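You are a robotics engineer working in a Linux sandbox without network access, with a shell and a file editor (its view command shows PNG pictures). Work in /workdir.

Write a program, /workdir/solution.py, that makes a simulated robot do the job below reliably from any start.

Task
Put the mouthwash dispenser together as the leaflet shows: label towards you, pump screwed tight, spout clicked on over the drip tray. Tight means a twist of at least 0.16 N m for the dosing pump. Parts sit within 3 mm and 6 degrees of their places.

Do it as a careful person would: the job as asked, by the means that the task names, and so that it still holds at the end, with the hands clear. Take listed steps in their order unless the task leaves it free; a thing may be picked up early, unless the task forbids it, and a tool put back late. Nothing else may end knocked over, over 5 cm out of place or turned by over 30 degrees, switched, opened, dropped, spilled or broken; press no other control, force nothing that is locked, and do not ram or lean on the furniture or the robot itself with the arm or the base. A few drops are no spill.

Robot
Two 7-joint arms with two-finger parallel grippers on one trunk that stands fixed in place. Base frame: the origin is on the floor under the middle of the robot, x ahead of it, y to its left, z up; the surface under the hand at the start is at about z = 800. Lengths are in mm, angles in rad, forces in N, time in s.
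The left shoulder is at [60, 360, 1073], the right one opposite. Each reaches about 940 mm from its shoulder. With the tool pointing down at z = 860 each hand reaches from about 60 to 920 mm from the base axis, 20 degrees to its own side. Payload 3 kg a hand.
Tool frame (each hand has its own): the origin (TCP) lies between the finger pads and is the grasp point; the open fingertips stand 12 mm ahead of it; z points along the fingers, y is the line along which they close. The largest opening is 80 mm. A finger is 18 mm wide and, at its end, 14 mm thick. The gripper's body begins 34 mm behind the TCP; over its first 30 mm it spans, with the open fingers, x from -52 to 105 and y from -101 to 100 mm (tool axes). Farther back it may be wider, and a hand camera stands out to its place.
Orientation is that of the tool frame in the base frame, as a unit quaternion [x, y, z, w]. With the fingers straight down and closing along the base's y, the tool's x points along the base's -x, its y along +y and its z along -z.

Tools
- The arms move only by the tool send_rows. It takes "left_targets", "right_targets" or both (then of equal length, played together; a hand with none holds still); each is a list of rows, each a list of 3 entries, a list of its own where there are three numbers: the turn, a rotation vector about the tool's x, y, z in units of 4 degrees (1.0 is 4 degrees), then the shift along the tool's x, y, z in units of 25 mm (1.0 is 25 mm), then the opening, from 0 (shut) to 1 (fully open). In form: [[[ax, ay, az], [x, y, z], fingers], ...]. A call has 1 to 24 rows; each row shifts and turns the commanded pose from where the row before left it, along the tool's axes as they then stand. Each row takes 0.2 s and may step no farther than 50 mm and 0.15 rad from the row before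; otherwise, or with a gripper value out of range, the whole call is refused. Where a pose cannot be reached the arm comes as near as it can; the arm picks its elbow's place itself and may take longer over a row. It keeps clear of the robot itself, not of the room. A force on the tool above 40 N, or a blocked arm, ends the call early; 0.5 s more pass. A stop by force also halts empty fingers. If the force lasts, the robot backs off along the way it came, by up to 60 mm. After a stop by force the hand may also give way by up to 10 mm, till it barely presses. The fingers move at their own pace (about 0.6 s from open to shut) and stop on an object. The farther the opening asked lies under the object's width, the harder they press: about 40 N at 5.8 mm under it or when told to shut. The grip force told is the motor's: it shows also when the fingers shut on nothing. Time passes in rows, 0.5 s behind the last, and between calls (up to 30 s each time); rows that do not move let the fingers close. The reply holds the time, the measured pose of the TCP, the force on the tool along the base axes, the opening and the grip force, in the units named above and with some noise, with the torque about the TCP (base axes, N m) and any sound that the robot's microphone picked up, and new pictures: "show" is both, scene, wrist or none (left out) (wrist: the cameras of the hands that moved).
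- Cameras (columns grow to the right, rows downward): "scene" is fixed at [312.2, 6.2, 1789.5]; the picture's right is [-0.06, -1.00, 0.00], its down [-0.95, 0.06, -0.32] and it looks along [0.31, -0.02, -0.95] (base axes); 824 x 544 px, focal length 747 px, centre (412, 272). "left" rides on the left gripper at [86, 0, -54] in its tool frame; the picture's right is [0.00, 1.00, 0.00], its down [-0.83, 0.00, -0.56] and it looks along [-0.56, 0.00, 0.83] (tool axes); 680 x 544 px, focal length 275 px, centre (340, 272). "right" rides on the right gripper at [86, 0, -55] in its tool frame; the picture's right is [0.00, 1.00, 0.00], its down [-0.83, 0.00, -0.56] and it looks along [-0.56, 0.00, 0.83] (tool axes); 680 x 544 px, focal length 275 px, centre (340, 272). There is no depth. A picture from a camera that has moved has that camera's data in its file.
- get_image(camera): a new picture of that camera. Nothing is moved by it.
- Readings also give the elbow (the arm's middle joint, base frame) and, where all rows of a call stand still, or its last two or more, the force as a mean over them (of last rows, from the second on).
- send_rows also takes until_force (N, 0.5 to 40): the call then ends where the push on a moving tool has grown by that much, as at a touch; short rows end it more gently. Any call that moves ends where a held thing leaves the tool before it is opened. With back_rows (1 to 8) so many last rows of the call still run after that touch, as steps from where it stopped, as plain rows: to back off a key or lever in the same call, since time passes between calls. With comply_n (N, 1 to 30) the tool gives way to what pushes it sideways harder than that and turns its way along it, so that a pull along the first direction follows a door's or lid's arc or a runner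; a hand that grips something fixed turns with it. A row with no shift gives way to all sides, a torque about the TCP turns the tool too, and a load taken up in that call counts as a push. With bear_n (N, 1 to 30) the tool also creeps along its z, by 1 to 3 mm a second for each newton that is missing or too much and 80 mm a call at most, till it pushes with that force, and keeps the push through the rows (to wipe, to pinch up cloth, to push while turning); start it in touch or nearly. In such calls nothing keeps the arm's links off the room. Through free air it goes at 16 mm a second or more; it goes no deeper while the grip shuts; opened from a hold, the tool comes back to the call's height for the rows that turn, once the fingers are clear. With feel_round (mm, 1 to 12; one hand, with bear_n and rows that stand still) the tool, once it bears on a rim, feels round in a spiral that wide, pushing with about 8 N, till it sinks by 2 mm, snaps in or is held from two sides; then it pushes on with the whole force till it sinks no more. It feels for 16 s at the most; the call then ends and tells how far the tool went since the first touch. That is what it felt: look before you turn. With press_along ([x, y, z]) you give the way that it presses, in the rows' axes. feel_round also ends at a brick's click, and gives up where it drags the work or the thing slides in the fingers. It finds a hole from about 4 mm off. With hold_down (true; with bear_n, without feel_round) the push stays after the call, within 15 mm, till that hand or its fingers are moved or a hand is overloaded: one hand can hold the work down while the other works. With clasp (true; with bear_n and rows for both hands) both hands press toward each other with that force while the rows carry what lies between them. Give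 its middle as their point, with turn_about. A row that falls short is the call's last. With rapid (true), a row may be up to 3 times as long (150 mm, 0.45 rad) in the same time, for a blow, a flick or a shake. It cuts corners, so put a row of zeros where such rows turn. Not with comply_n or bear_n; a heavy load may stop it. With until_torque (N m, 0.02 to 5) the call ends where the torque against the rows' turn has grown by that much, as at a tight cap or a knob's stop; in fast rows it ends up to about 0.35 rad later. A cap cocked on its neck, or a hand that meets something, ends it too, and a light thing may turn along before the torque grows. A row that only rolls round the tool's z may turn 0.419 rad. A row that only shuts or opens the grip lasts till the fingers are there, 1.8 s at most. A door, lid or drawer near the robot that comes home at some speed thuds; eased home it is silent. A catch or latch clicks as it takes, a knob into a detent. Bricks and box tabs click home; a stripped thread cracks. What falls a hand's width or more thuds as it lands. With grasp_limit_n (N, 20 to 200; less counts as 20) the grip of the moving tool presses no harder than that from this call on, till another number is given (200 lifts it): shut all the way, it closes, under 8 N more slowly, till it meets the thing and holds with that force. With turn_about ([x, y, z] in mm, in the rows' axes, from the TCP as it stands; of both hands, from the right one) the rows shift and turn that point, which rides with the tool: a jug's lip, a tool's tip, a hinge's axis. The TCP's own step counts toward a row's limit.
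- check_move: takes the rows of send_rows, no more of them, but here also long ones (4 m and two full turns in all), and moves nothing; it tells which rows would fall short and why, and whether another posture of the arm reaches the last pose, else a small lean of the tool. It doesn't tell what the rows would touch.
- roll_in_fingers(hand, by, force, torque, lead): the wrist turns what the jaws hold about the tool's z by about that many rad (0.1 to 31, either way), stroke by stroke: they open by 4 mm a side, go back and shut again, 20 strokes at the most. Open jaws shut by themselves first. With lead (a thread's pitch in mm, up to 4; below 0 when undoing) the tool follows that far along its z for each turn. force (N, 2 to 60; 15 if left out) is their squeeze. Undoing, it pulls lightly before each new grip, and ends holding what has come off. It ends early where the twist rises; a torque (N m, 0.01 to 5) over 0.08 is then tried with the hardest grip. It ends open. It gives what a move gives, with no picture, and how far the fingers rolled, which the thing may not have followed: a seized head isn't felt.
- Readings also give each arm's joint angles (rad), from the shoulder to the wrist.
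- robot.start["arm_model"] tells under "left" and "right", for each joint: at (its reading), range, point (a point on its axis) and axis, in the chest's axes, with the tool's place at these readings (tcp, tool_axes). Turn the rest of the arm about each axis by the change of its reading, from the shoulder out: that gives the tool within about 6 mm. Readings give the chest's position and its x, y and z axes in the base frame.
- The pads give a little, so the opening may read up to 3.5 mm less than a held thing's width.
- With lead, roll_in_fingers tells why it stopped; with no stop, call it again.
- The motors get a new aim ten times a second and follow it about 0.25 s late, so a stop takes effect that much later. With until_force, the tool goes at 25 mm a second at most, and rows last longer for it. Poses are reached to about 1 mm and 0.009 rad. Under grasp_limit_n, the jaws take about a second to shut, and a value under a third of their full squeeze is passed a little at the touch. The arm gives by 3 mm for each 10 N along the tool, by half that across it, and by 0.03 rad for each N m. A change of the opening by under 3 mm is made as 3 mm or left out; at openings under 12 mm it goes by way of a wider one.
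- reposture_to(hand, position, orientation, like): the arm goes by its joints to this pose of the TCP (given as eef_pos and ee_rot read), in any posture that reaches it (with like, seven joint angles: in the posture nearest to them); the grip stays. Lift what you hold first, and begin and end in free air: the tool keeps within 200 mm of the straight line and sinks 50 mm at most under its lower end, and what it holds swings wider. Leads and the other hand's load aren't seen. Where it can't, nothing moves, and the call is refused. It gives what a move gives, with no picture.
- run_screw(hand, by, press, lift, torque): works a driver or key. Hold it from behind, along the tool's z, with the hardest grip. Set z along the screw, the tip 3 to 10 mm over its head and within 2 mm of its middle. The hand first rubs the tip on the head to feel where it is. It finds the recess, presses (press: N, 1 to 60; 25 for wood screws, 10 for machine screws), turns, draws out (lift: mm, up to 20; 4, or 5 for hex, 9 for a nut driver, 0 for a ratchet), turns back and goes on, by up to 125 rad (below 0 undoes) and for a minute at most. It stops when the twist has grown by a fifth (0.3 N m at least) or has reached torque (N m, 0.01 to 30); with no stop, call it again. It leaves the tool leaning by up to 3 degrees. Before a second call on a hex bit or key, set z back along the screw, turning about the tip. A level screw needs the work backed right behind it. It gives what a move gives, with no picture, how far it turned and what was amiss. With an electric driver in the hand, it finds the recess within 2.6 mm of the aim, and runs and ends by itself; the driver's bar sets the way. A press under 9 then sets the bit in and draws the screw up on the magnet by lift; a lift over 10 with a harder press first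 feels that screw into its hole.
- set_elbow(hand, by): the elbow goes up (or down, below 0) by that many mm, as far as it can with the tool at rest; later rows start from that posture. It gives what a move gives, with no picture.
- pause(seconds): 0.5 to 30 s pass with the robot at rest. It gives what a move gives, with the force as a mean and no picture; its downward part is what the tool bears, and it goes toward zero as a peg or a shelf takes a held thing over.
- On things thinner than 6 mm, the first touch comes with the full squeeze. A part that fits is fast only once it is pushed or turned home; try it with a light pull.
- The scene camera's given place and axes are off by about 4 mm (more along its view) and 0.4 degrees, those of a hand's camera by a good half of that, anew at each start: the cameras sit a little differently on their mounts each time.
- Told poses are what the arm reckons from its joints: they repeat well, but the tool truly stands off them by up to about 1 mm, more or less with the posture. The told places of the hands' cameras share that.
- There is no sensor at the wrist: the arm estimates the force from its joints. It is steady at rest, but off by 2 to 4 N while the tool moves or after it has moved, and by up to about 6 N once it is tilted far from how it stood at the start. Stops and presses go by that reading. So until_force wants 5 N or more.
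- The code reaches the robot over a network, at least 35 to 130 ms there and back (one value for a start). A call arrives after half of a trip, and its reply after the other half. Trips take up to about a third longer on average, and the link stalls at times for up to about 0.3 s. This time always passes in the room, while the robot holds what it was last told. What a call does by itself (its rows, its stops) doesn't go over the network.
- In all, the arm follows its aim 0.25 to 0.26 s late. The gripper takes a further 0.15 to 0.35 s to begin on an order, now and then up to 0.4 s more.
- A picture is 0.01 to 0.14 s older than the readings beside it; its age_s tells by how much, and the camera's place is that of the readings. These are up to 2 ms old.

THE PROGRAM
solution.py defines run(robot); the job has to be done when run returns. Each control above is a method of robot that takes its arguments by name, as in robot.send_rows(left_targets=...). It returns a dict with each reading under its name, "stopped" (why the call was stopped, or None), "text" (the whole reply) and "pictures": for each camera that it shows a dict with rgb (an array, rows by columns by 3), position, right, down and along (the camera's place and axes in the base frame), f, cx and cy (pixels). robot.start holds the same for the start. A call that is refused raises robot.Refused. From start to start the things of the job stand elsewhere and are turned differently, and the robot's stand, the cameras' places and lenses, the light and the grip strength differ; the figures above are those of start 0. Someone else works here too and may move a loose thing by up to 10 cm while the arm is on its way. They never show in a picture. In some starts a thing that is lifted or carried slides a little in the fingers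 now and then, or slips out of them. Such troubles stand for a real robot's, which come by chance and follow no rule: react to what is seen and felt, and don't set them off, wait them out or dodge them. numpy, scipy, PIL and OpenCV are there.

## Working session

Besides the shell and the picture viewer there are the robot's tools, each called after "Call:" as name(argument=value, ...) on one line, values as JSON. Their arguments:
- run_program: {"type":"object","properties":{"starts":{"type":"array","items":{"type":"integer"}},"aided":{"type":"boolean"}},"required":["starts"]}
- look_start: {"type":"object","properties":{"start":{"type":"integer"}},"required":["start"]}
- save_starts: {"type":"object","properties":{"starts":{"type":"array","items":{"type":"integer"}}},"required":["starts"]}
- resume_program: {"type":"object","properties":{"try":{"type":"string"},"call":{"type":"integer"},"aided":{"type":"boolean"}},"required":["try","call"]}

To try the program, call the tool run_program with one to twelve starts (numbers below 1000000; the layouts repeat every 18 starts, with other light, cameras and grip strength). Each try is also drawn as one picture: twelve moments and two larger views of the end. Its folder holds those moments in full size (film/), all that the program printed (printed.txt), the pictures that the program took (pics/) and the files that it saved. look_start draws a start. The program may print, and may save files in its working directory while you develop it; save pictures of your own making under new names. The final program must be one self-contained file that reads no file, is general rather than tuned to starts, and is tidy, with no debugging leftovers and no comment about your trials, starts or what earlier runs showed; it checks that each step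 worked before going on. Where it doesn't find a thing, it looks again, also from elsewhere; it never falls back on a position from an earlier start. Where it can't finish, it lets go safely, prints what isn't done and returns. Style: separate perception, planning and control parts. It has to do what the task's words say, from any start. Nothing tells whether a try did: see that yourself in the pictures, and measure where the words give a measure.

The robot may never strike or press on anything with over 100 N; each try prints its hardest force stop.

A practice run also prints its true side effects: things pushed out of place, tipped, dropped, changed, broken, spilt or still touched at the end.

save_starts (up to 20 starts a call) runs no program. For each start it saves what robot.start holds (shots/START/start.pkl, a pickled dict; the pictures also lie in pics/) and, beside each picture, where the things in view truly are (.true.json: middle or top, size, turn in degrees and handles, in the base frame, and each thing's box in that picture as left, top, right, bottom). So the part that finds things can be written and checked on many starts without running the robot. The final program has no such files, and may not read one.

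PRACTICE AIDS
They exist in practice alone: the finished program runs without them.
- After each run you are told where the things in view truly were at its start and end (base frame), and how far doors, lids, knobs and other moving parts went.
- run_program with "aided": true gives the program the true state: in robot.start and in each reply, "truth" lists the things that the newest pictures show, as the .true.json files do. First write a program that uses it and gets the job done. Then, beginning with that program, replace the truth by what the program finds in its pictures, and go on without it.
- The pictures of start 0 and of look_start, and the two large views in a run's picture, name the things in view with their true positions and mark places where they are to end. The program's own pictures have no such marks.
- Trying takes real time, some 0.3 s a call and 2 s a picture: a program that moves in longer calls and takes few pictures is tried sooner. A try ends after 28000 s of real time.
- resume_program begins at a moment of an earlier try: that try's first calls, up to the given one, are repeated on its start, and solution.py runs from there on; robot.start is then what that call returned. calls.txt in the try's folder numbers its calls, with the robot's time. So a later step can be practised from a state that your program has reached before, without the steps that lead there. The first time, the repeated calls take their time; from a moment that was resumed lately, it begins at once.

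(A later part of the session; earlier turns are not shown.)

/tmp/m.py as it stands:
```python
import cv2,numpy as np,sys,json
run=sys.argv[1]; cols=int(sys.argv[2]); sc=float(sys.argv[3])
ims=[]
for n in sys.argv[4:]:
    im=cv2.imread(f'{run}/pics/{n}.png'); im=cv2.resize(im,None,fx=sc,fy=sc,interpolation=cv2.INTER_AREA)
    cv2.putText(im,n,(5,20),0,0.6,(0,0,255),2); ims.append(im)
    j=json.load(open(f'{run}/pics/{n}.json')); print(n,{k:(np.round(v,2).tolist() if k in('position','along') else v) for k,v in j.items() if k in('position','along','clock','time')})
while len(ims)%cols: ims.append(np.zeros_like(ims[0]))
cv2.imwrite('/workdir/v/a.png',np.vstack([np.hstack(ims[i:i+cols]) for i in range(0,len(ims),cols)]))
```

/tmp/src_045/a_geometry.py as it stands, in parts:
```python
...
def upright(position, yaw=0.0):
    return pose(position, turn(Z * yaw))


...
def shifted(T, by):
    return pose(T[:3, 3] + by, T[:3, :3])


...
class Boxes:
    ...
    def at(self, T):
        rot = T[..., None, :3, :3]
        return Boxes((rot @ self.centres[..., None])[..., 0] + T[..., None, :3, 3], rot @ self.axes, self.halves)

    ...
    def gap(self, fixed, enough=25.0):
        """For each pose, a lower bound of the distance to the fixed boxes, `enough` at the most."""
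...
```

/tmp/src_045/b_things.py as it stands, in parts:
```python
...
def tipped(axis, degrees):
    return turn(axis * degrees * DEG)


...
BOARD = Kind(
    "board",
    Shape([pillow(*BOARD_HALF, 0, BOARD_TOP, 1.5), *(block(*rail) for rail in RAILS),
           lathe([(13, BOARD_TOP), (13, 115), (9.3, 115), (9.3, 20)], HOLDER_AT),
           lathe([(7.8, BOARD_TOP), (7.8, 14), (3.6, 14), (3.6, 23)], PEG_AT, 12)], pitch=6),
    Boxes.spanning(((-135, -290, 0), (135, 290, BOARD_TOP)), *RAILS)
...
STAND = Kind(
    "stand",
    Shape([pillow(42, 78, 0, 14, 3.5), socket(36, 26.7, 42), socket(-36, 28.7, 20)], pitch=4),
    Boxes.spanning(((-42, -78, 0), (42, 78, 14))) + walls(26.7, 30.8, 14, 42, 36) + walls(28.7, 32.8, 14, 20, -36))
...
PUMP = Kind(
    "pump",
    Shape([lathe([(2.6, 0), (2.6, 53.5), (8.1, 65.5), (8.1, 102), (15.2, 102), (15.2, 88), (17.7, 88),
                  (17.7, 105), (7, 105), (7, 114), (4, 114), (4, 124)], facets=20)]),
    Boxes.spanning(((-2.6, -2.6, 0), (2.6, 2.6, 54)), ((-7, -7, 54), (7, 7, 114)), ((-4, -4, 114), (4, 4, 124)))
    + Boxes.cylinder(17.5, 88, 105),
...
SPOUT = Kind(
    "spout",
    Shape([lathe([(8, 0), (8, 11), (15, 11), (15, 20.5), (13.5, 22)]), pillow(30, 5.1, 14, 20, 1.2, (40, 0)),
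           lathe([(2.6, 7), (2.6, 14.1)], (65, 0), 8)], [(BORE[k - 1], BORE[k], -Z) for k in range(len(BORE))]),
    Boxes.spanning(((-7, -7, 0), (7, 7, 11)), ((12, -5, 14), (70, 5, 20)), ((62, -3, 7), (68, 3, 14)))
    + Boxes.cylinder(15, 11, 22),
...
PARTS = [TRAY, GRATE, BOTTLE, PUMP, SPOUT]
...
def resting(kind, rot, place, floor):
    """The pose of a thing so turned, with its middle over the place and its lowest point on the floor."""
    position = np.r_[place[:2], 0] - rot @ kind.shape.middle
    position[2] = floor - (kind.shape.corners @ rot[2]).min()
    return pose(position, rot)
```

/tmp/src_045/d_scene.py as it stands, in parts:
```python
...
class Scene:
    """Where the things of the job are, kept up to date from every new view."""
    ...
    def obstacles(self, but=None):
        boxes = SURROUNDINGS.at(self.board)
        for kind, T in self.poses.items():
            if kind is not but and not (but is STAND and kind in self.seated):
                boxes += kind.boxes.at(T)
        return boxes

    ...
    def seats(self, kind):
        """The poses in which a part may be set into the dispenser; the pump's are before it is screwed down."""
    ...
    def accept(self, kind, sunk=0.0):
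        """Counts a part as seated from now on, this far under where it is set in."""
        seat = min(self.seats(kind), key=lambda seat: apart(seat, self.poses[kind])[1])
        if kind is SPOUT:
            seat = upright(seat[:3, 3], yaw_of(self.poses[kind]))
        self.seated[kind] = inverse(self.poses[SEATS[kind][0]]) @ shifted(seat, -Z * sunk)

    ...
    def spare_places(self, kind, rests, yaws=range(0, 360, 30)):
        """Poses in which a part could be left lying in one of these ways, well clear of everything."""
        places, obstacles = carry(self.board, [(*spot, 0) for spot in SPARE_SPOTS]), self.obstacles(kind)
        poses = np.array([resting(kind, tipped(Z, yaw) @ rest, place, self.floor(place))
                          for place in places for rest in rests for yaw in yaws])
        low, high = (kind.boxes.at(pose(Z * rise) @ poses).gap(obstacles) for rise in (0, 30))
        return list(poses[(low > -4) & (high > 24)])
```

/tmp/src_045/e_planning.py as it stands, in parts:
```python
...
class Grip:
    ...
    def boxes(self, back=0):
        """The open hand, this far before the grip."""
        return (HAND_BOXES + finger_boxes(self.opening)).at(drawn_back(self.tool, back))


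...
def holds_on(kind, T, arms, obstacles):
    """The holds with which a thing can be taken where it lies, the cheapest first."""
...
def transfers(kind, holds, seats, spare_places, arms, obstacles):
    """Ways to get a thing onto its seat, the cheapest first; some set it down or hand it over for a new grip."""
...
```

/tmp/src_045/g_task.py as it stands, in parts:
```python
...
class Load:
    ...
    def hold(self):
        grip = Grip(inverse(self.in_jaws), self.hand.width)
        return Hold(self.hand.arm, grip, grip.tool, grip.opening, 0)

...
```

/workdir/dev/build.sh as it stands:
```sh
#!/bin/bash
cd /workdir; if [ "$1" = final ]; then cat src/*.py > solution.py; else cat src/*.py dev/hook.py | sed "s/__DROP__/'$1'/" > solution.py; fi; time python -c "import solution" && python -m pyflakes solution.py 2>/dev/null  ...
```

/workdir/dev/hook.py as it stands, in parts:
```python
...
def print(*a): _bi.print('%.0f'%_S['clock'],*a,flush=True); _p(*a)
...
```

```bash
cd /workdir && export OMP_NUM_THREADS=1 && cat dev/lib.py; cat runs/045_start149/pics/259_right.json; sed -n 1,75p src/c_vision.py; sed -n 228,275p runs/045_start149/calls.txt
```

```text
import sys,glob,pickle,time,os
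sys.path.insert(0,'/workdir/dev')
for _f in sorted(glob.glob('/workdir/src/[a-z]_*.py')): exec(compile(open(_f).read(),_f,'exec'))
from mont import mont
np.set_printoptions(precision=1,suppress=True,linewidth=200)
LAY=pickle.load(open('/workdir/dev/layouts.pkl','rb'))
TN={'tray':'drip tray','grate':'drip grate','bottle':'square mouthwash bottle','pump':'dosing pump','spout':'pump spout','stand':'dispenser stand','board':'grey work board'}
def start_views(s):
    d=pickle.load(open(f'/workdir/shots/{s}/start.pkl','rb')); out=[]
    for h in ('left','right'):
        tool=pose(d[h+'_eef_pos'],Rotation.from_quat(d[h+'_ee_rot']).as_matrix())
        out.append(View(d['pictures'][h],tool[:3,3],80,Lens(inverse(tool)@camera_pose(d['pictures'][h]))))
    return out
def draw(v,pairs,size=500,pad=15,covers=(),text='',full=False):
    uv=np.vstack([v.edges(sh,T,covers).pixels for sh,T in pairs]); H,W=v.rgb.shape[:2]
    if len(uv)==0 or full: lo,hi=np.array([0,0]),np.array([W,H])
    else: lo=np.clip(uv.min(0)-pad,0,(W-20,H-20)).astype(int); hi=np.clip(uv.max(0)+pad,lo+10,(W,H)).astype(int)
    scale=size/max(hi-lo)
    im=cv2.resize(np.ascontiguousarray(v.rgb[lo[1]:hi[1],lo[0]:hi[0],::-1]),None,fx=scale,fy=scale,interpolation=cv2.INTER_CUBIC)
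    im=(255*(im/255.)**.7).astype(np.uint8).copy()
    for q in (uv-lo+.5)*scale-.5:
        cv2.circle(im,(int(q[0]*16),int(q[1]*16)),12,(0,0,255),-1,cv2.LINE_AA,4)
    cv2.putText(im,text,(3,14),0,.45,(0,255,255),1)
    return im
def load_survey(folder):
    log=pickle.load(open(folder+'/log.pkl','rb')); lenses={}; views=[]
    for e in log:
        lenses.setdefault(e['hand'],Lens(e['told']))
        views.append(View(e['pic'],e['tcp'],e['width'],lenses[e['hand']]))
    return views,lenses
SURVEYS=sorted(glob.glob('/workdir/runs/01[456]_start*'),key=lambda f:int(f.split('start')[1])%18)
def err(kind,T,s):
    t=LAY[s%18][TN[kind.name]]; d=carry(T,kind.shape.middle)-t['centre']
    if kind is PUMP: yaw=np.arctan2(-T[1,2],-T[0,2])
    elif kind is SPOUT: yaw=np.arctan2(T[1,0],T[0,0])
    else: yaw=yaw_of(T)-np.pi/2
    return d,wrap(yaw/DEG-t['yaw'],90 if kind.symmetry==4 else 360),tilt_of(T)/DEG-t['tilt']
KINDS={k.name:k for k in (STAND,*PARTS)}
def load_log(folder):
    log=pickle.load(open(folder+'/log.pkl','rb'))
    for e in log:
        L=Lens(e['told']); L.mount=[x for x in log if x['hand']==e['hand']][-1]['mount']
        e['view']=View(e['pic'],e['tcp'],e['width'],L); e['P']={KINDS[n]:T for n,T in e['poses'].items()}
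    return {e['n']:e for e in log}
def covers_of(e,k): return [(j.shape,U) for j,U in e['P'].items() if j is not k]+[(HOLDER,e['board'])]
def zoom(v,k,T,cov,size=640,H=560):
    ed=v.edges(k.shape,T,cov); m,s=v.match(ed,1.0); g=s*np.exp(-(m/1.3)**2)
    uv=ed.pixels; lo=np.maximum(uv.min(0)-10,0).astype(int); hi=np.minimum(uv.max(0)+10,v.size).astype(int); sc=min(size/(hi-lo)[0],H/(hi-lo)[1])
    im=cv2.resize(np.ascontiguousarray(v.rgb[lo[1]:hi[1],lo[0]:hi[0],::-1]),None,fx=sc,fy=sc,interpolation=cv2.INTER_CUBIC); im=(255*(im/255.)**.6).astype(np.uint8).copy()
    for q,a in zip((uv-lo+.5)*sc-.5,g): cv2.circle(im,(int(q[0]*16),int(q[1]*16)),20,(0,int(255*a),255),-1,cv2.LINE_AA,4)
    c=np.zeros((H,size,3),np.uint8); c[:min(H,im.shape[0]),:min(size,im.shape[1])]=im[:H,:size]; return c
def sheet(ims,cols):
    ims=list(ims)
    while len(ims)%cols: ims.append(np.zeros_like(ims[0]))
    cv2.imwrite('/workdir/v/a.png',np.vstack([np.hstack(ims[i:i+cols]) for i in range(0,len(ims),cols)]))
def truth_pose(e,k):
    t=e['truth'][TN[k.name]]; T=e['P'][k]; return shifted(T,np.array(t['centre'])-carry(T,k.shape.middle))
{"position": [585.5, -57.6, 1021.3], "right": [-0.9966, -0.0826, 0.0038], "down": [-0.0738, 0.9092, 0.4098], "along": [-0.0373, 0.4081, -0.9122], "f": 275.2, "cx": 340.0, "cy": 272.0, "age_s": 0.046}

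# ======================================================================================
# Perception: fitting known shapes to the pictures of the hand cameras
# ======================================================================================

class Lens:
    """Where a hand's camera sits in the tool frame: as told, and as found by calibration."""

    def __init__(self, told):
        self.told = self.mount = told
        self.quality = 0.0

    def calibrate(self, view, opening):
        """Finds the mount from where the finger pads show in a view, unless an earlier view showed them better."""
        view, shape = copy.copy(view), pads(opening)
        view.covers, view.lens = [], Lens(self.told)
        guesses = search(shape, [view.tool], lattice((9, 8, 9), 0.8, view.tool[:3, :3]), [view], (), 0.5, 3, 2.0)
        for T in guesses:
            T = fit(shape, T, [view], (3, 3, 3, 1e-4, 1e-4, 1e-4))
            quality = view.edge_agreement(view.edges(shape, T))
            if quality > max(self.quality, 0.4):
                self.mount, self.quality = inverse(T) @ view.tool @ self.told, quality


def camera_pose(picture):
    u, _, vt = np.linalg.svd(np.array([picture["right"], picture["down"], picture["along"]], float).T)
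    return pose(picture["position"], u @ vt)


def soft(value, low, high):
    return np.clip((value - low) / (high - low), 0, 1)


class View:
    """A hand camera's picture, with the tool pose and the opening at which it was taken."""

    def __init__(self, picture, tcp, opening, lens):
        self.lens, self.focal = lens, float(picture["f"])
        self.centre = np.array([picture["cx"], picture["cy"]]) - 0.5
        self.tool = pose(tcp, camera_pose(picture)[:3, :3] @ lens.told[:3, :3].T)
        self.covers = [(PALM, self.tool)] + [(FINGER, self.tool @ T) for T in finger_poses(opening)]
        self.rgb = np.asarray(picture["rgb"])[..., :3]
        self.size = np.array(self.rgb.shape[1::-1])
        level = np.log(cv2.GaussianBlur(self.rgb.astype(np.float32), (0, 0), 0.7) + 20)
        self.features = np.dstack([level.mean(2), level[..., 0] - level[..., 1], level[..., 2] - level[..., 1]])
        steps = np.linalg.norm(self.features[::4, 2:] - self.features[::4, :-2], axis=2) / 2
        self.faint = 0.012 + 1.5 * float(np.median(steps))
        self.heed = np.ones(self.rgb.shape[:2], np.float32)   # how much an edge counts at each pixel

    def discounting(self, things):
        """A copy of the view in which the edges that belong to these known things count for little."""
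        view = copy.copy(self)
        view.heed = self.heed.copy()
        for shape, T in things:
            edges = self.edges(shape, T, things)
            miss, strength = self.match(edges, 1.0)
            found = edges.pixels + miss[:, None] * edges.normals
            along = edges.normals[:, ::-1] * (0.5, -0.5) * edges.lengths[:, None]
            lines = np.stack([found - along, found + along], 1)[(strength > 0.3) & (np.abs(miss) < 2)]
            cv2.polylines(view.heed, np.round(lines * 8).astype(np.int32), False, 0.3, 3, shift=3)
        return view

    @property
    def camera(self):
        return self.tool @ self.lens.mount

    def project(self, points):
        """Pixels and depths of points in the base frame."""
        local = carry(inverse(self.camera), points)
        depth = local[..., 2]
        return local[..., :2] / np.maximum(depth, 1)[..., None] * self.focal + self.centre, depth

    def sees(self, points, covers=()):
        pixels, depth = self.project(points)
228 471.8 s send_rows
229 471.9 s check_move
230 475.7 s send_rows
231 476.4 s send_rows
232 490.0 s send_rows
233 490.1 s check_move
234 495.5 s send_rows
235 497.3 s send_rows
236 498.0 s send_rows
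237 500.2 s send_rows
238 500.3 s check_move
239 503.7 s send_rows
240 504.5 s send_rows
241 506.5 s send_rows
242 506.6 s check_move
243 510.0 s send_rows
244 510.8 s send_rows
245 541.5 s send_rows
246 541.7 s check_move
247 547.1 s send_rows
248 549.2 s send_rows
249 550.0 s send_rows
250 551.8 s send_rows
251 551.9 s check_move
252 556.5 s send_rows
253 557.2 s send_rows
254 559.4 s send_rows
255 559.5 s check_move
256 563.9 s send_rows
257 564.7 s send_rows
258 577.1 s send_rows
259 577.2 s check_move
260 582.6 s send_rows
261 584.4 s send_rows
262 585.1 s send_rows
263 587.3 s send_rows
264 587.4 s check_move
265 590.8 s send_rows
266 591.5 s send_rows
267 593.5 s send_rows
268 593.6 s check_move
269 597.0 s send_rows
270 597.8 s send_rows
271 627.9 s check_move
272 632.2 s send_rows
```

```bash
cd /workdir && export OMP_NUM_THREADS=1 && cat > dev/t_149.py <<'E'
exec(open('/workdir/dev/t_near.py').read().split("def one")[0])
sc=Scene(); sc.poses[BOARD]=upright((690,-60,800),0); sc.poses[STAND]=upright((650,-60,809),0); sc.missing={}
for k in PARTS[:3]:
    sc.poses[k]=sc.seats(k)[0]; sc.accept(k,0)
sc.poses[SPOUT]=resting(SPOUT,tipped(Z,-60)@SPOUT.rests[1],np.array([561,-151,0]),804)
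obs=sc.obstacles(PUMP)
for yaw in (85,90,95,100):
  for dx in (0,2):
    T=resting(PUMP,tipped(Z,yaw)@PUMP.rests[0],np.array([587+dx,-26,0]),809)
    h=holds_on(PUMP,T,arms,obs); t=time.time()
    o=transfers(PUMP,h,sc.seats(PUMP),lambda r:sc.spare_places(PUMP,r),arms,obs) if h else []
    print(yaw,dx,'gap %.1f'%PUMP.boxes.at(shifted(T,Z*3)).gap(obs)[0],len(h),len(o),[(x.hold.grip.width,round(x.hold.cost),round(x.cost),round(np.degrees(np.arccos(-(T@x.hold.tool)[2,2])))) for x in o[:4]])
E
time python dev/t_149.py
```

```text
85 0 gap 0.8 0 0 []
85 2 gap -1.0 0 0 []
90 0 gap 3.1 0 0 []
90 2 gap 1.5 0 0 []
95 0 gap 3.1 13 66 [(35.4, 10, 12, 33), (35.4, 10, 12, 33), (35.4, 10, 12, 33), (35.4, 9, 12, 24)]
95 2 gap 3.1 13 66 [(35.4, 9, 12, 24), (35.4, 9, 12, 24), (35.4, 9, 12, 24), (35.4, 10, 12, 33)]
100 0 gap 3.1 27 147 [(35.4, 9, 11, 33), (35.4, 9, 11, 33), (35.4, 9, 11, 33), (35.4, 10, 11, 42)]
100 2 gap 3.1 17 93 [(35.4, 9, 11, 33), (35.4, 9, 11, 33), (35.4, 9, 11, 33), (35.4, 10, 12, 42)]
real	0m18.233s
user	0m17.054s
sys	0m1.168s
```

```bash
cd /workdir; ls runs/045_start146/pics | grep png | tr '\n' ' '; echo; sed -n 175,330p runs/045_start146/calls.txt | awk '{printf "%s:%s%s ",$1,$2,($4=="send_rows"?"":"("$4")")}'; echo; ls runs/045_start144/pics | grep png | tr '\n' ' '; echo; sed -n 215,340p runs/045_start144/calls.txt | awk '{printf "%s:%s%s ",$1,$2,($4=="send_rows"?"":"("$4")")}'
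```

```text
000_left.png 000_right.png 000_scene.png 007_left.png 012_left.png 017_left.png 021_left.png 029_right.png 034_right.png 039_right.png 043_right.png 051_left.png 053_left.png 062_left.png 066_left.png 070_left.png 079_left.png 084_left.png 086_left.png 094_left.png 100_left.png 104_left.png 109_left.png 117_left.png 123_right.png 125_right.png 133_right.png 136_right.png 144_right.png 148_right.png 150_right.png 158_right.png 163_right.png 165_right.png 167_right.png 175_right.png 179_right.png 188_right.png 192_right.png 195_right.png 202_right.png 207_right.png 214_right.png 219_left.png 222_left.png 229_left.png 232_left.png 237_left.png 294_left.png 298_left.png 302_left.png 370_left.png 374_left.png 378_left.png 382_left.png 384_left.png 391_left.png 394_left.png 398_left.png 408_left.png 421_left.png 426_left.png 431_left.png 435_left.png 
175:373.9 176:375.4 177:376.7 178:378.2 179:379.4 180:380.6 181:382.6 182:383.4 183:384.1(check_move) 184:387.5 185:387.7(check_move) 186:392.3 187:393.1 188:395.0 189:395.9 190:397.2 191:398.2 192:399.2 193:401.2 194:402.4 195:403.8 196:404.6 197:405.1(check_move) 198:410.3 199:411.1 200:416.4 201:417.4 202:418.4 203:419.2 204:424.5 205:425.5 206:426.5 207:428.4 208:429.6 209:430.7 210:431.7 211:432.7 212:433.7 213:435.1 214:436.2 215:437.2 216:438.2 217:439.2 218:440.2 219:441.7 220:442.9 221:443.9 222:444.9 223:445.9 224:447.0 225:448.3 226:449.4 227:450.4 228:451.5 229:452.5 230:453.5 231:454.7 232:455.9 233:456.9 234:457.9 235:458.9 236:459.9 237:461.1 238:462.3 239:463.3 240:464.4 241:465.4 242:466.4 243:467.7 244:469.0 245:470.0 246:471.0 247:472.0 248:473.2 249:474.5 250:475.7 251:476.7 252:477.7 253:478.8 254:479.8 255:481.1 256:482.3 257:483.5 258:484.4 259:488.0(check_move) 260:489.0 261:489.8 262:492.7 263:493.7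 264:494.8 265:495.6 266:497.7 267:498.7 268:499.7 269:501.6 270:502.7 271:503.7 272:504.8 273:505.9 274:506.9 275:508.2 276:509.4 277:510.4 278:511.4 279:512.4 280:513.9 281:515.1 282:516.1 283:517.1 284:518.1 285:519.1 286:520.4 287:521.6 288:522.6 289:523.6 290:524.6 291:525.6 292:527.0 293:528.2 294:529.2 295:530.2 296:531.2 297:532.3 298:533.6 299:534.8 300:535.8 301:536.8 302:537.8 303:538.8 304:540.0 305:541.3 306:542.3 307:543.3 308:544.3 309:545.3 310:546.8 311:548.0 312:549.0 313:550.0 314:551.0 315:552.1 316:553.4 317:554.6 318:555.8 319:557.6 320:557.8(check_move) 321:560.8 322:565.1 323:566.1 324:567.2 325:569.0 326:571.0 327:571.2(check_move) 328:576.6 329:578.8 330:579.6 
000_left.png 000_right.png 000_scene.png 007_right.png 011_right.png 016_right.png 021_right.png 029_left.png 033_left.png 038_left.png 043_left.png 051_right.png 056_right.png 061_right.png 068_left.png 070_left.png 078_left.png 082_left.png 086_left.png 094_left.png 098_left.png 100_left.png 105_left.png 109_left.png 117_left.png 121_left.png 123_left.png 131_left.png 135_left.png 144_left.png 150_right.png 152_right.png 159_right.png 171_right.png 175_right.png 179_right.png 186_left.png 188_left.png 196_left.png 209_left.png 214_left.png 218_left.png 222_left.png 224_left.png 231_left.png 236_left.png 240_left.png 245_left.png 252_left.png 255_left.png 264_left.png 267_left.png 269_left.png 276_left.png 281_left.png 338_left.png 341_left.png 347_left.png 359_left.png 365_left.png 369_left.png 373_left.png 
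215:416.0 216:420.2 217:421.7 218:423.5 219:424.2 220:425.9(check_move) 221:430.1 222:430.9 223:433.0 224:434.0 225:434.9 226:437.1 227:498.6(roll_in_fingers) 228:499.6 229:501.3 230:502.1 231:503.7(check_move) 232:508.5 233:509.2 234:511.2 235:511.9 236:513.5 237:514.4 238:515.4 239:517.5 240:518.6 241:520.0 242:520.8 243:521.3(check_move) 244:526.7 245:529.2 246:530.0 247:532.1 248:533.0 249:534.0 250:536.0 251:537.2 252:538.1 253:539.1 254:540.0 255:541.0 256:542.3 257:543.5 258:544.4 259:545.4 260:546.3 261:547.2 262:548.6 263:549.7 264:550.7 265:551.6 266:552.6 267:553.5 268:554.9 269:556.0 270:557.0 271:557.9 272:558.9 273:559.8 274:561.2 275:562.4 276:563.3 277:564.3 278:565.2 279:566.1 280:567.7 281:568.9 282:569.8 283:570.8 284:571.7 285:572.7 286:574.1 287:575.3 288:576.2 289:577.2 290:578.1 291:579.1 292:580.4 293:581.5 294:582.5 295:583.4 296:584.4 297:585.4 298:586.8 299:587.9 300:589.1 301:589.8 302:590.8(check_move) 303:591.8 304:592.5 305:594.5 306:595.4 307:596.4 308:598.3 309:600.0 310:600.7 311:602.7 312:603.8 313:605.0 314:606.1 315:607.3 316:608.4 317:609.5 318:610.7 319:612.0 320:613.4 321:615.1 322:615.9 323:618.1 324:618.2(check_move) 325:623.5 326:624.7 327:625.5 328:627.8 329:627.9(check_move) 330:631.3 331:632.0 332:634.3 333:634.4(check_move) 334:637.8 335:638.5 336:641.8(check_move) 337:645.4 
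```

```bash
cd /workdir && python /tmp/m.py runs/045_start146 4 0.6 222_left 229_left 232_left 237_left 294_left 298_left 302_left 370_left 374_left 391_left 394_left 398_left; cp v/a.png v/b.png; python /tmp/m.py runs/045_start144 4 0.6 267_left 269_left 276_left 281_left 338_left 341_left 347_left 359_left; grep -o '"[a-z_]*":' runs/045_start146/pics/237_left.json | tr '\n' ' '
```

```text
222_left {'position': [408.6, -117.2, 895.8], 'along': [0.62, -0.02, -0.78]}
229_left {'position': [410.2, -118.1, 883.8], 'along': [0.62, -0.02, -0.78]}
232_left {'position': [701.6, 120.3, 1022.9], 'along': [-0.02, -0.7, -0.71]}
237_left {'position': [701.3, 119.1, 1020.6], 'along': [0.01, -0.72, -0.7]}
294_left {'position': [702.7, 120.9, 1019.7], 'along': [0.01, -0.72, -0.69]}
298_left {'position': [701.7, 120.4, 1020.3], 'along': [0.01, -0.72, -0.7]}
302_left {'position': [710.7, 120.1, 1020.1], 'along': [-0.07, -0.72, -0.69]}
370_left {'position': [697.7, -46.5, 1087.8], 'along': [0.07, 0.41, -0.91]}
374_left {'position': [597.5, -11.8, 1063.0], 'along': [0.7, -0.0, -0.72]}
391_left {'position': [688.7, 298.1, 909.1], 'along': [0.03, -0.46, -0.89]}
394_left {'position': [701.0, 115.3, 1033.0], 'along': [-0.01, -0.62, -0.78]}
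398_left {'position': [689.1, 116.9, 1034.5], 'along': [0.08, -0.61, -0.79]}
267_left {'position': [666.2, 136.2, 959.6], 'along': [0.3, 0.36, -0.88]}
269_left {'position': [662.4, 132.8, 919.7], 'along': [0.3, 0.36, -0.88]}
276_left {'position': [660.3, 133.0, 906.9], 'along': [0.31, 0.36, -0.88]}
281_left {'position': [600.5, 164.3, 1039.6], 'along': [-0.0, -0.57, -0.82]}
338_left {'position': [603.5, 166.5, 1036.9], 'along': [-0.01, -0.58, -0.81]}
341_left {'position': [600.4, 166.6, 1038.0], 'along': [0.01, -0.58, -0.81]}
347_left {'position': [600.0, 166.1, 1018.2], 'along': [0.01, -0.59, -0.81]}
359_left {'position': [599.9, 168.0, 1077.7], 'along': [0.01, -0.59, -0.81]}
"position": "right": "down": "along": "f": "cx": "cy": "age_s": 
```

View /workdir/v/b.png

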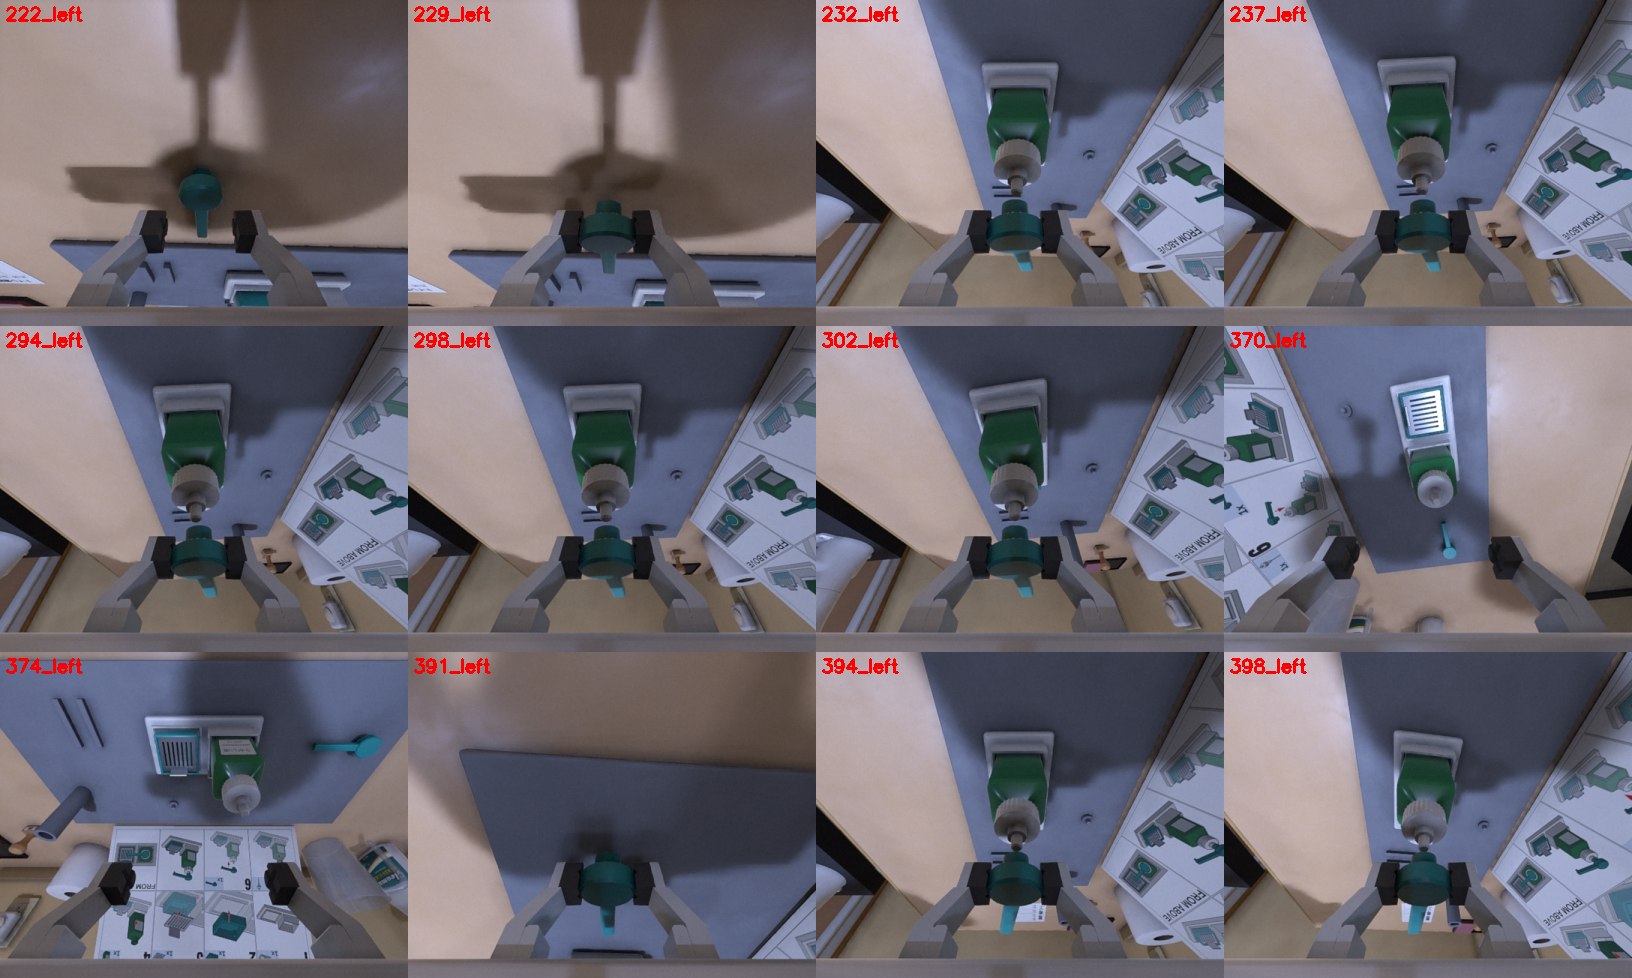

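View /workdir/v/a.png

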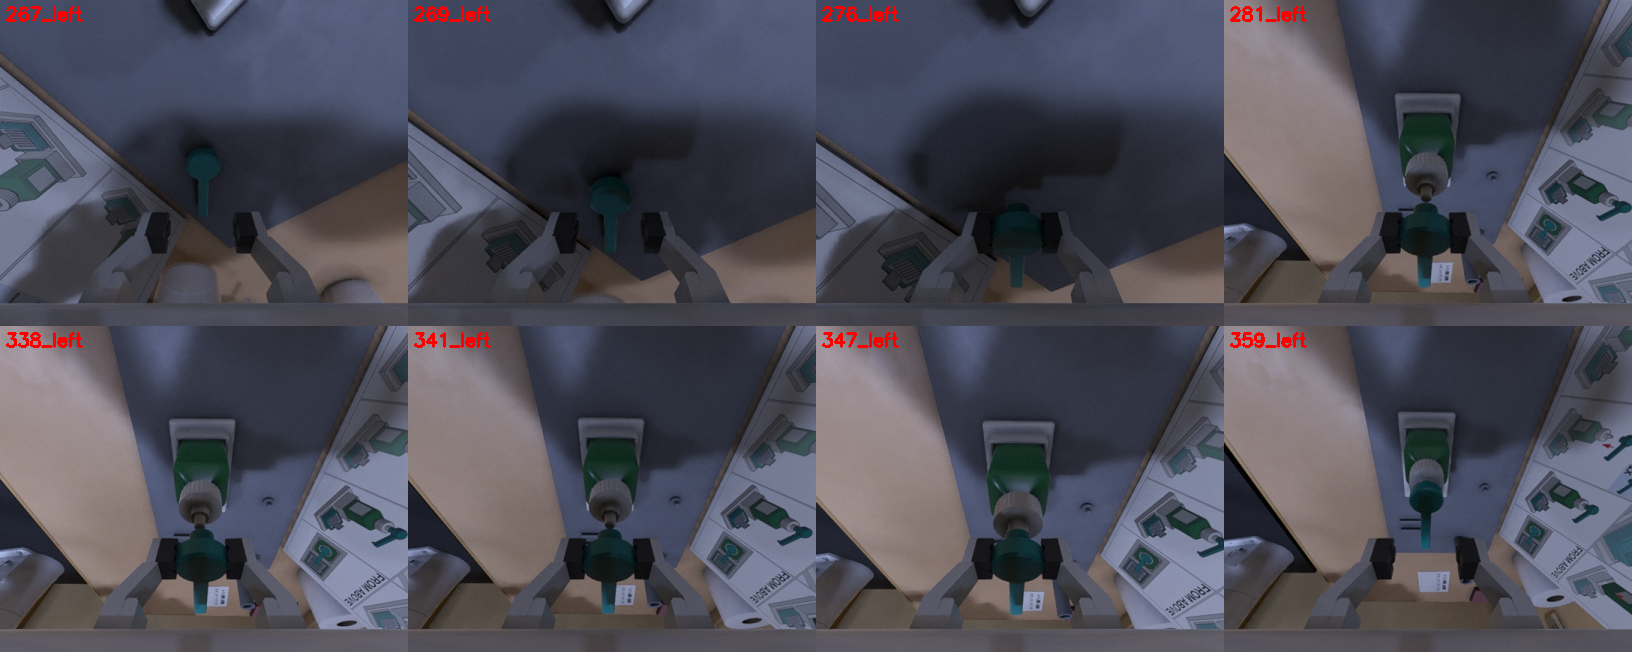

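```bash
cd /workdir && export OMP_NUM_THREADS=1 && sed -n 60,200p dev/hook.py
```

```text
            a=agreement(k,T,[v],cov); t=truth.get(_TN[k.name])
            if a is not None: out.append('%s%s %.2f%s'%(k.name,'?'*(k in sc.missing),a,' %s'%(carry(T,k.shape.middle)-t['centre']) if t and k not in sc.seated else ''))
    cv2.putText(im,str(_S['n']),(5,20),0,.7,(0,255,255),2); cv2.imwrite('dbg%03d.jpg'%_S['n'],im)
    _S['log'].append(dict(n=_S['n'],hand=hand.name,tcp=hand.reading('eef_pos'),width=hand.width,told=hand.lens.told,mount=hand.lens.mount,pic=hand.reply['pictures'][hand.name],poses={k.name:T for k,T in poses.items()},board=sc.board,truth=truth,load=job.load and job.load.kind.name,missing=[k.name for k in sc.missing],seated={k.name:T for k,T in sc.seated.items()}))
    if out or STAND in sc.poses: _p('  look',_S['n'],hand.name[0],_tool(hand.tool),'j3 %.1f'%hand.reading('joint angles')[2],'|',', '.join(out))
_look0=Job.look
def _look(job,hand):
    try: return _look0(job,hand)
    finally:
        if hand.name in (hand.reply.get('pictures') or {}): _log(job,hand)
Job.look=_look
_aside0=Job.put_aside
def _aside(job):
    if job.load.hand.name in (job.load.hand.reply.get('pictures') or {}): _log(job,job.load.hand)
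    _p('PUT ASIDE'); _aside0(job)
Job.put_aside=_aside
_wrap(Job,'take',None,lambda j,k:_p('TAKE',k.name))
_wrap(Job,'seat',None,lambda j,g:_p('SEAT',j.load.kind.name))
_wrap(Job,'set_down',None,lambda j,g:_p('SET DOWN',j.load.kind.name,g[:3,3]))
_wrap(Job,'hand_over',None,lambda j,t:print('HAND OVER',j.load.kind.name,_tool(j.load.hand.tool),_tool(j.load.pose@t.tool)))
for _n in ('tighten','click','inspect'): _wrap(Job,_n,None,lambda j,*a,_n=_n:_p(_n.upper()))
_wrap(Scene,'find',lambda s,r,k:_p('  find',k.name,r,'%s tilt %.0f'%(carry(s.poses[k],k.shape.middle),tilt_of(s.poses[k])/DEG) if k in s.poses else '','%.0fs'%(_tm.process_time()-_S['t']),' '.join(_S['sg'])),lambda s,k:_S.update(t=_tm.process_time(),sg=[]))
_wrap(Scene,'sighting',lambda s,r,*a:_S['sg'].append('%.2f'%r.agreement))
_wrap(Scene,'off_seat',lambda s,r,k,T:r[0]<8 and _S.get('os')!=(k,'%.1f'%r[1]) and (_S.update(os=(k,'%.1f'%r[1])),_p('   off seat %s %.1f %.1f %.1f'%(k.name,r[0],r[1],r[2]/DEG))))
_wrap(Job,'__init__',lambda j,r,robot:_S.update(job=j,rng=np.random.default_rng(int(np.asarray(robot.start['pictures']['left']['rgb']).sum()))))
_run0=run
def run(robot):
    try: _run0(robot)
    finally: _pk.dump(_S['log'],open('log.pkl','wb')); print('real %.0f s'%(_tm.time()-_S['t0']))
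_plan0=Job.plan
def _plan(job,kind,holds):
    r=_plan0(job,kind,holds)
    _p('   plan',kind.name,len(holds),'holds;',', '.join('%s%s %.1f(%.1f w%.0f)'%(o.hold.arm.hand[0],'S' if o.seating else 'H' if o.taker else 'p',o.cost,o.hold.cost,o.hold.grip.width) for o in r[:4]))
    return r
Job.plan=_plan
_wrap(Hand,'feel_round',lambda h,r,w:_p('   feel_round',h.tool[:3,3]))
_wrap(Hand,'untwist',lambda h,r:_p('   untwisted',h.name,h.reading('joint angles'),h.reply['stopped']),lambda h:_p('   untwist',h.name,h.reading('joint angles')))
_wrap(Scene,'spout_askew',lambda s,r,T:_p('   askew %.1f'%(r/DEG)))

if 'two' in _DROP:
    CLICK_LEAN=-1
    _wrap(Job,'release',lambda j,r:globals().update(CLICK_LEAN=17*DEG) if _S.get('rel') is SPOUT and j.scene.poses[SPOUT][2,3]>930 else None,lambda j:_S.update(rel=j.load.kind))
_bear0=Scene.bear_out
def _bear(s,kind,views):
    T,cov=s.poses[kind],s.covers(kind); r=_bear0(s,kind,views)
    _p('   bear out',kind.name,r,T[:3,3],[(round(v.edges(kind.shape,T,cov).lengths.sum()),'%.2f'%(agreement(kind,fit(kind.shape,T,[v],PLAY,cov),[v],cov) or 0)) for v in views]); return r
Scene.bear_out=_bear
_wrap(Scene,'lose',None,lambda s,k,*a:_p('   LOSE',k.name))
MOST_SECONDS=1100
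if 'reject' in _DROP:
    _bear1=Scene.bear_out
    def _bear2(s,kind,views):
        if kind is BOTTLE and SPOUT in s.seated and not _S.get('rej'):
            _S['rej']=1; print('INJECTED rejection of the bottle'); return False
        return _bear1(s,kind,views)
    Scene.bear_out=_bear2
```

```bash
cd /workdir && export OMP_NUM_THREADS=1 && dev/build.sh "" 2>&1 | tail -3
```

```text
real	0m0.932s
user	0m0.850s
sys	0m0.081s
```

Call:
run_program(starts=[144,146], aided=true)

```text
start 144: the program ran to its end; ended at 559 s after 291 calls; force stops 0; side effects: none; picture: runs/046_start144/film.png
truly, at the start (base frame, mm): drip tray middle [736.0, 72.0, 820.0], turned 88.0 degrees; drip grate middle [592.0, -91.0, 825.0], turned 58.0 degrees; square mouthwash bottle middle [633.0, 174.0, 865.0], turned -119.0 degrees; dosing pump middle [752.0, -249.0, 819.0], turned -96.0 degrees; pump spout middle [726.0, 211.0, 818.0], turned 50.0 degrees; cleaning check card middle [630.0, -440.0, 800.0], turned -88.0 degrees; check stamp middle [800.0, -360.0, 834.0], turned -90.0 degrees; new toilet roll middle [910.0, -270.0, 857.0], turned 0.0 degrees; dispenser stand middle [600.0, 40.0, 830.0], turned -90.0 degrees; grey work board middle [640.0, 40.0, 857.0], turned -90.0 degrees
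truly, at the end (base frame, mm): drip tray middle [600.0, 4.0, 834.0], turned 0.0 degrees; drip grate middle [600.0, 4.0, 849.0], turned -90.0 degrees; square mouthwash bottle middle [600.0, 76.0, 879.0], turned -90.0 degrees; dosing pump middle [600.0, 76.0, 896.0], turned 63.0 degrees; pump spout middle [600.0, 49.0, 959.0], turned -89.0 degrees; cleaning check card middle [630.0, -440.0, 800.0], turned -88.0 degrees; mug middle [700.0, 570.0, 847.0], turned 0.0 degrees
truly, parts that move: glass cleaner spray trigger turns from 0 (shut) to 20 (open) degrees: -0 at the start, -0 to -0 on the way, -0 at the end; ink pad lid turns from 0 (shut) to 180 (open) degrees: 180 at the start, 180 to 180 on the way, 180 at the end
212 Setback: the right hand was stopped: stopped in row 22 (right hand): the held thing left the tool; the commanded pose is now the measured one.
215 Setback: the pump slipped out of the jaws.
271 Setback: the left hand was stopped: stopped in row 4 (left hand): the held thing left the tool; the commanded pose is now the measured one.
275 Setback: the pump slipped out of the jaws.
559 The dispenser is put together.
559 real 1048 s

start 146: the program ran to its end; ended at 757 s after 362 calls; force stops 0; side effects: none; picture: runs/046_start146/film.png
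truly, at the start (base frame, mm): drip tray middle [779.0, 208.0, 820.0], turned -75.0 degrees; drip grate middle [755.0, 112.0, 820.0], turned 91.0 degrees; square mouthwash bottle middle [744.0, -152.0, 865.0], turned -91.0 degrees; dosing pump middle [787.0, -268.0, 822.0], turned -22.0 degrees; pump spout middle [841.0, -236.0, 818.0], turned -90.0 degrees; dispenser stand middle [700.0, -10.0, 830.0], turned -90.0 degrees; mug middle [800.0, 520.0, 847.0], turned 0.0 degrees; glass cleaner spray trigger middle [963.0, 465.0, 1025.0], turned to -0.0 degrees (shut 0.0, open 20.0); grey work board middle [740.0, -10.0, 857.0], turned -90.0 degrees; cleaning check card middle [730.0, -490.0, 800.0], turned -88.0 degrees; measuring jug middle [970.0, 320.0, 872.0], turned 140.0 degrees
truly, at the end (base frame, mm): drip tray middle [699.0, -45.0, 834.0], turned 180.0 degrees; drip grate middle [700.0, -46.0, 849.0], turned -90.0 degrees; square mouthwash bottle middle [700.0, 26.0, 879.0], turned -89.0 degrees; dosing pump middle [700.0, 26.0, 896.0], turned 31.0 degrees; pump spout middle [700.0, -2.0, 959.0], turned -90.0 degrees
truly, parts that move: glass cleaner spray trigger turns from 0 (shut) to 20 (open) degrees: -0 at the start, -0 to -0 on the way, -0 at the end; ink pad lid turns from 0 (shut) to 180 (open) degrees: 180 at the start, 180 to 180 on the way, 180 at the end
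103 Setback: the left hand was stopped: stopped in row 7 (left hand): the held thing left the tool; the commanded pose is now the measured one.
106 Setback: the tray slipped out of the jaws.
192 Setback: the left hand was stopped: stopped in row 5 (left hand): the held thing left the tool; the commanded pose is now the measured one.
196 Setback: the grate slipped out of the jaws.
343 Setback: the right hand was stopped: stopped in row 11 (right hand): the held thing left the tool; the commanded pose is now the measured one.
347 Setback: the pump slipped out of the jaws.
577 Setback: the left hand was stopped: stopped in row 11 (left hand): the held thing left the tool; the commanded pose is now the measured one.
581 Setback: the spout slipped out of the jaws.
656 HAND OVER spout [621.5 140.2 958.8] head 85 lean 92 [619.3 120.1 959.8] head -7 lean 88
755 The dispenser is put together.
755 real 1456 s
```

```bash
cd /workdir; for s in 144 146; do echo == $s; awk '/SEAT spout/{f=1} f' runs/046_start$s/trace.txt | head -30 | cut -c1-220; done; cat runs/046_start146/printed.txt | tail -3
```

```text
== 144
  501 SEAT spout
  501   look 49 l [600.1  77.  986.5] head -90 lean 0 j3 0.5 | bottle 0.76, pump 0.62, spout 0.69 [ 0.  -0.4  0.2]
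  506   look 50 l [601.2  76.2 985.2] head -91 lean 0 j3 0.5 | bottle 0.80, pump 0.61, spout 0.70 [-0.2 -0.2 -0. ]
  511    stop: the force on the tool changed by as much as w  [600.6  75.9 973.4] F [-0.3 -0.6  0. ] w 28.8
  513    stop: the force on the tool changed by as much as w  [600.9  75.7 966.8] F [-0.7 -0.2  0.9] w 28.8
  513    off seat spout 0.5 1.7 0.3
  513   look 51 l [600.9  75.7 966.8] head -91 lean 1 j3 0.6 | bottle 0.75, pump 0.56, spout 0.70 [-0.5 -0.7 -0.5]
  513    askew -0.4
  524    stop:  snap [601.7  75.  965. ] F [-5.1  1.3 22.4] w 28.8
  526    jaws 39 -> 38.8
  528   look 52 l [ 601.4   76.2 1028.5] head -90 lean 1 j3 0.6 | pump 0.49, spout 0.80 [ 0.3 -2.3 -2.2]
  528    off seat spout 2.1 -2.1 1.2
  528 INSPECT
  538   look 53 l [ 609.3   81.7 1017.7] head 80 lean 10 j3 0.3 | bottle 0.76, pump 0.60, spout 0.73
  545   look 54 l [ 596.6   39.  1023.6] head 0 lean 10 j3 0.4 | bottle 0.61, pump 0.44, spout 0.79
  551   look 55 l [ 602.3   20.8 1022.6] head -80 lean 0 j3 0.6 | bottle 0.74, pump 0.25, spout 0.77
  551    bear out spout True [600.3  76.6 948. ] [(774, '0.78'), (690, '0.76'), (658, '0.84')]
  551    bear out grate True [600.7   4.5 838. ] [(916, '0.84'), (782, '0.84'), (364, '0.79')]
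  551    askew 0.3
  559 The dispenser is put together.
  559 real 1048 s
== 146
  691 SEAT spout
  692   look 67 r [700.4  24.5 984.6] head 90 lean 2 j3 -0.4 | stand 0.70 [-0.2 -0.5  0.1], tray 0.53, grate 0.84, bottle 0.74, pump 0.46, spout 0.66 [-0.5  1.7 -1.8]
  699    stop: the force on the tool changed by as much as w  [700.4  23.3 974.1] F [-0.9 -1.   0.3] w 28.9
  700    stop: the force on the tool changed by as much as w  [700.1  23.9 973.7] F [-0.9  0.   0.2] w 28.9
  700    off seat spout 0.3 8.6 0.3
  706    stop: the force on the tool changed by as much as w  [700.2  27.2 965.7] F [-0.5 -1.2  2. ] w 28.9
  706    off seat spout 3.2 0.4 0.2
  707   look 68 r [700.1  27.2 965.6] head 90 lean 2 j3 -0.4 | stand 0.72 [-0.1 -0.4  0. ], tray 0.53, grate 0.84, bottle 0.74, pump 0.65, spout 0.65 [ 0.2  2.3 -1.6]
  707    askew 0.2
  721    stop:  snap [700.7  27.1 963.9] F [-3.4 -2.6 22.6] w 28.9
  724    jaws 39 -> 38.7
  726   look 69 r [ 698.5   27.6 1024.5] head 90 lean 2 j3 -0.4 | bottle 0.77, pump 0.53, spout 0.79 [ 0.5  0.4 -1.2]
  726    off seat spout 0.5 -1.2 2.2
  726 INSPECT
  732   look 70 r [ 702.5    7.7 1021. ] head 80 lean 0 j3 -0.4 | pump 0.53, spout 0.73
  739   look 71 r [ 694.9   -9.7 1022.1] head 0 lean 10 j3 -0.7 | bottle 0.61, pump 0.60, spout 0.80
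  746   look 72 r [ 707.7  -49.9 1016.1] head -80 lean 10 j3 -0.8 | bottle 0.75, pump 0.71, spout 0.77
  746    bear out spout True [700.7  25.3 948. ] [(736, '0.78'), (653, '0.82'), (592, '0.73')]
  746    bear out grate True [700.  -46.6 837.9] [(1076, '0.81'), (921, '0.86'), (465, '0.79')]
  746    askew 0.3
  755    untwist right [ 0.9 -1.  -0.8  2.6 -0.6  1.5 -0. ]
  755    untwisted right [-0.1 -0.7 -0.   2.6 -0.   1.2 -0.6] None
  755 The dispenser is put together.
  755 real 1456 s
656 HAND OVER spout [621.5 140.2 958.8] head 85 lean 92 [619.3 120.1 959.8] head -7 lean 88
755 The dispenser is put together.
755 real 1456 s
```

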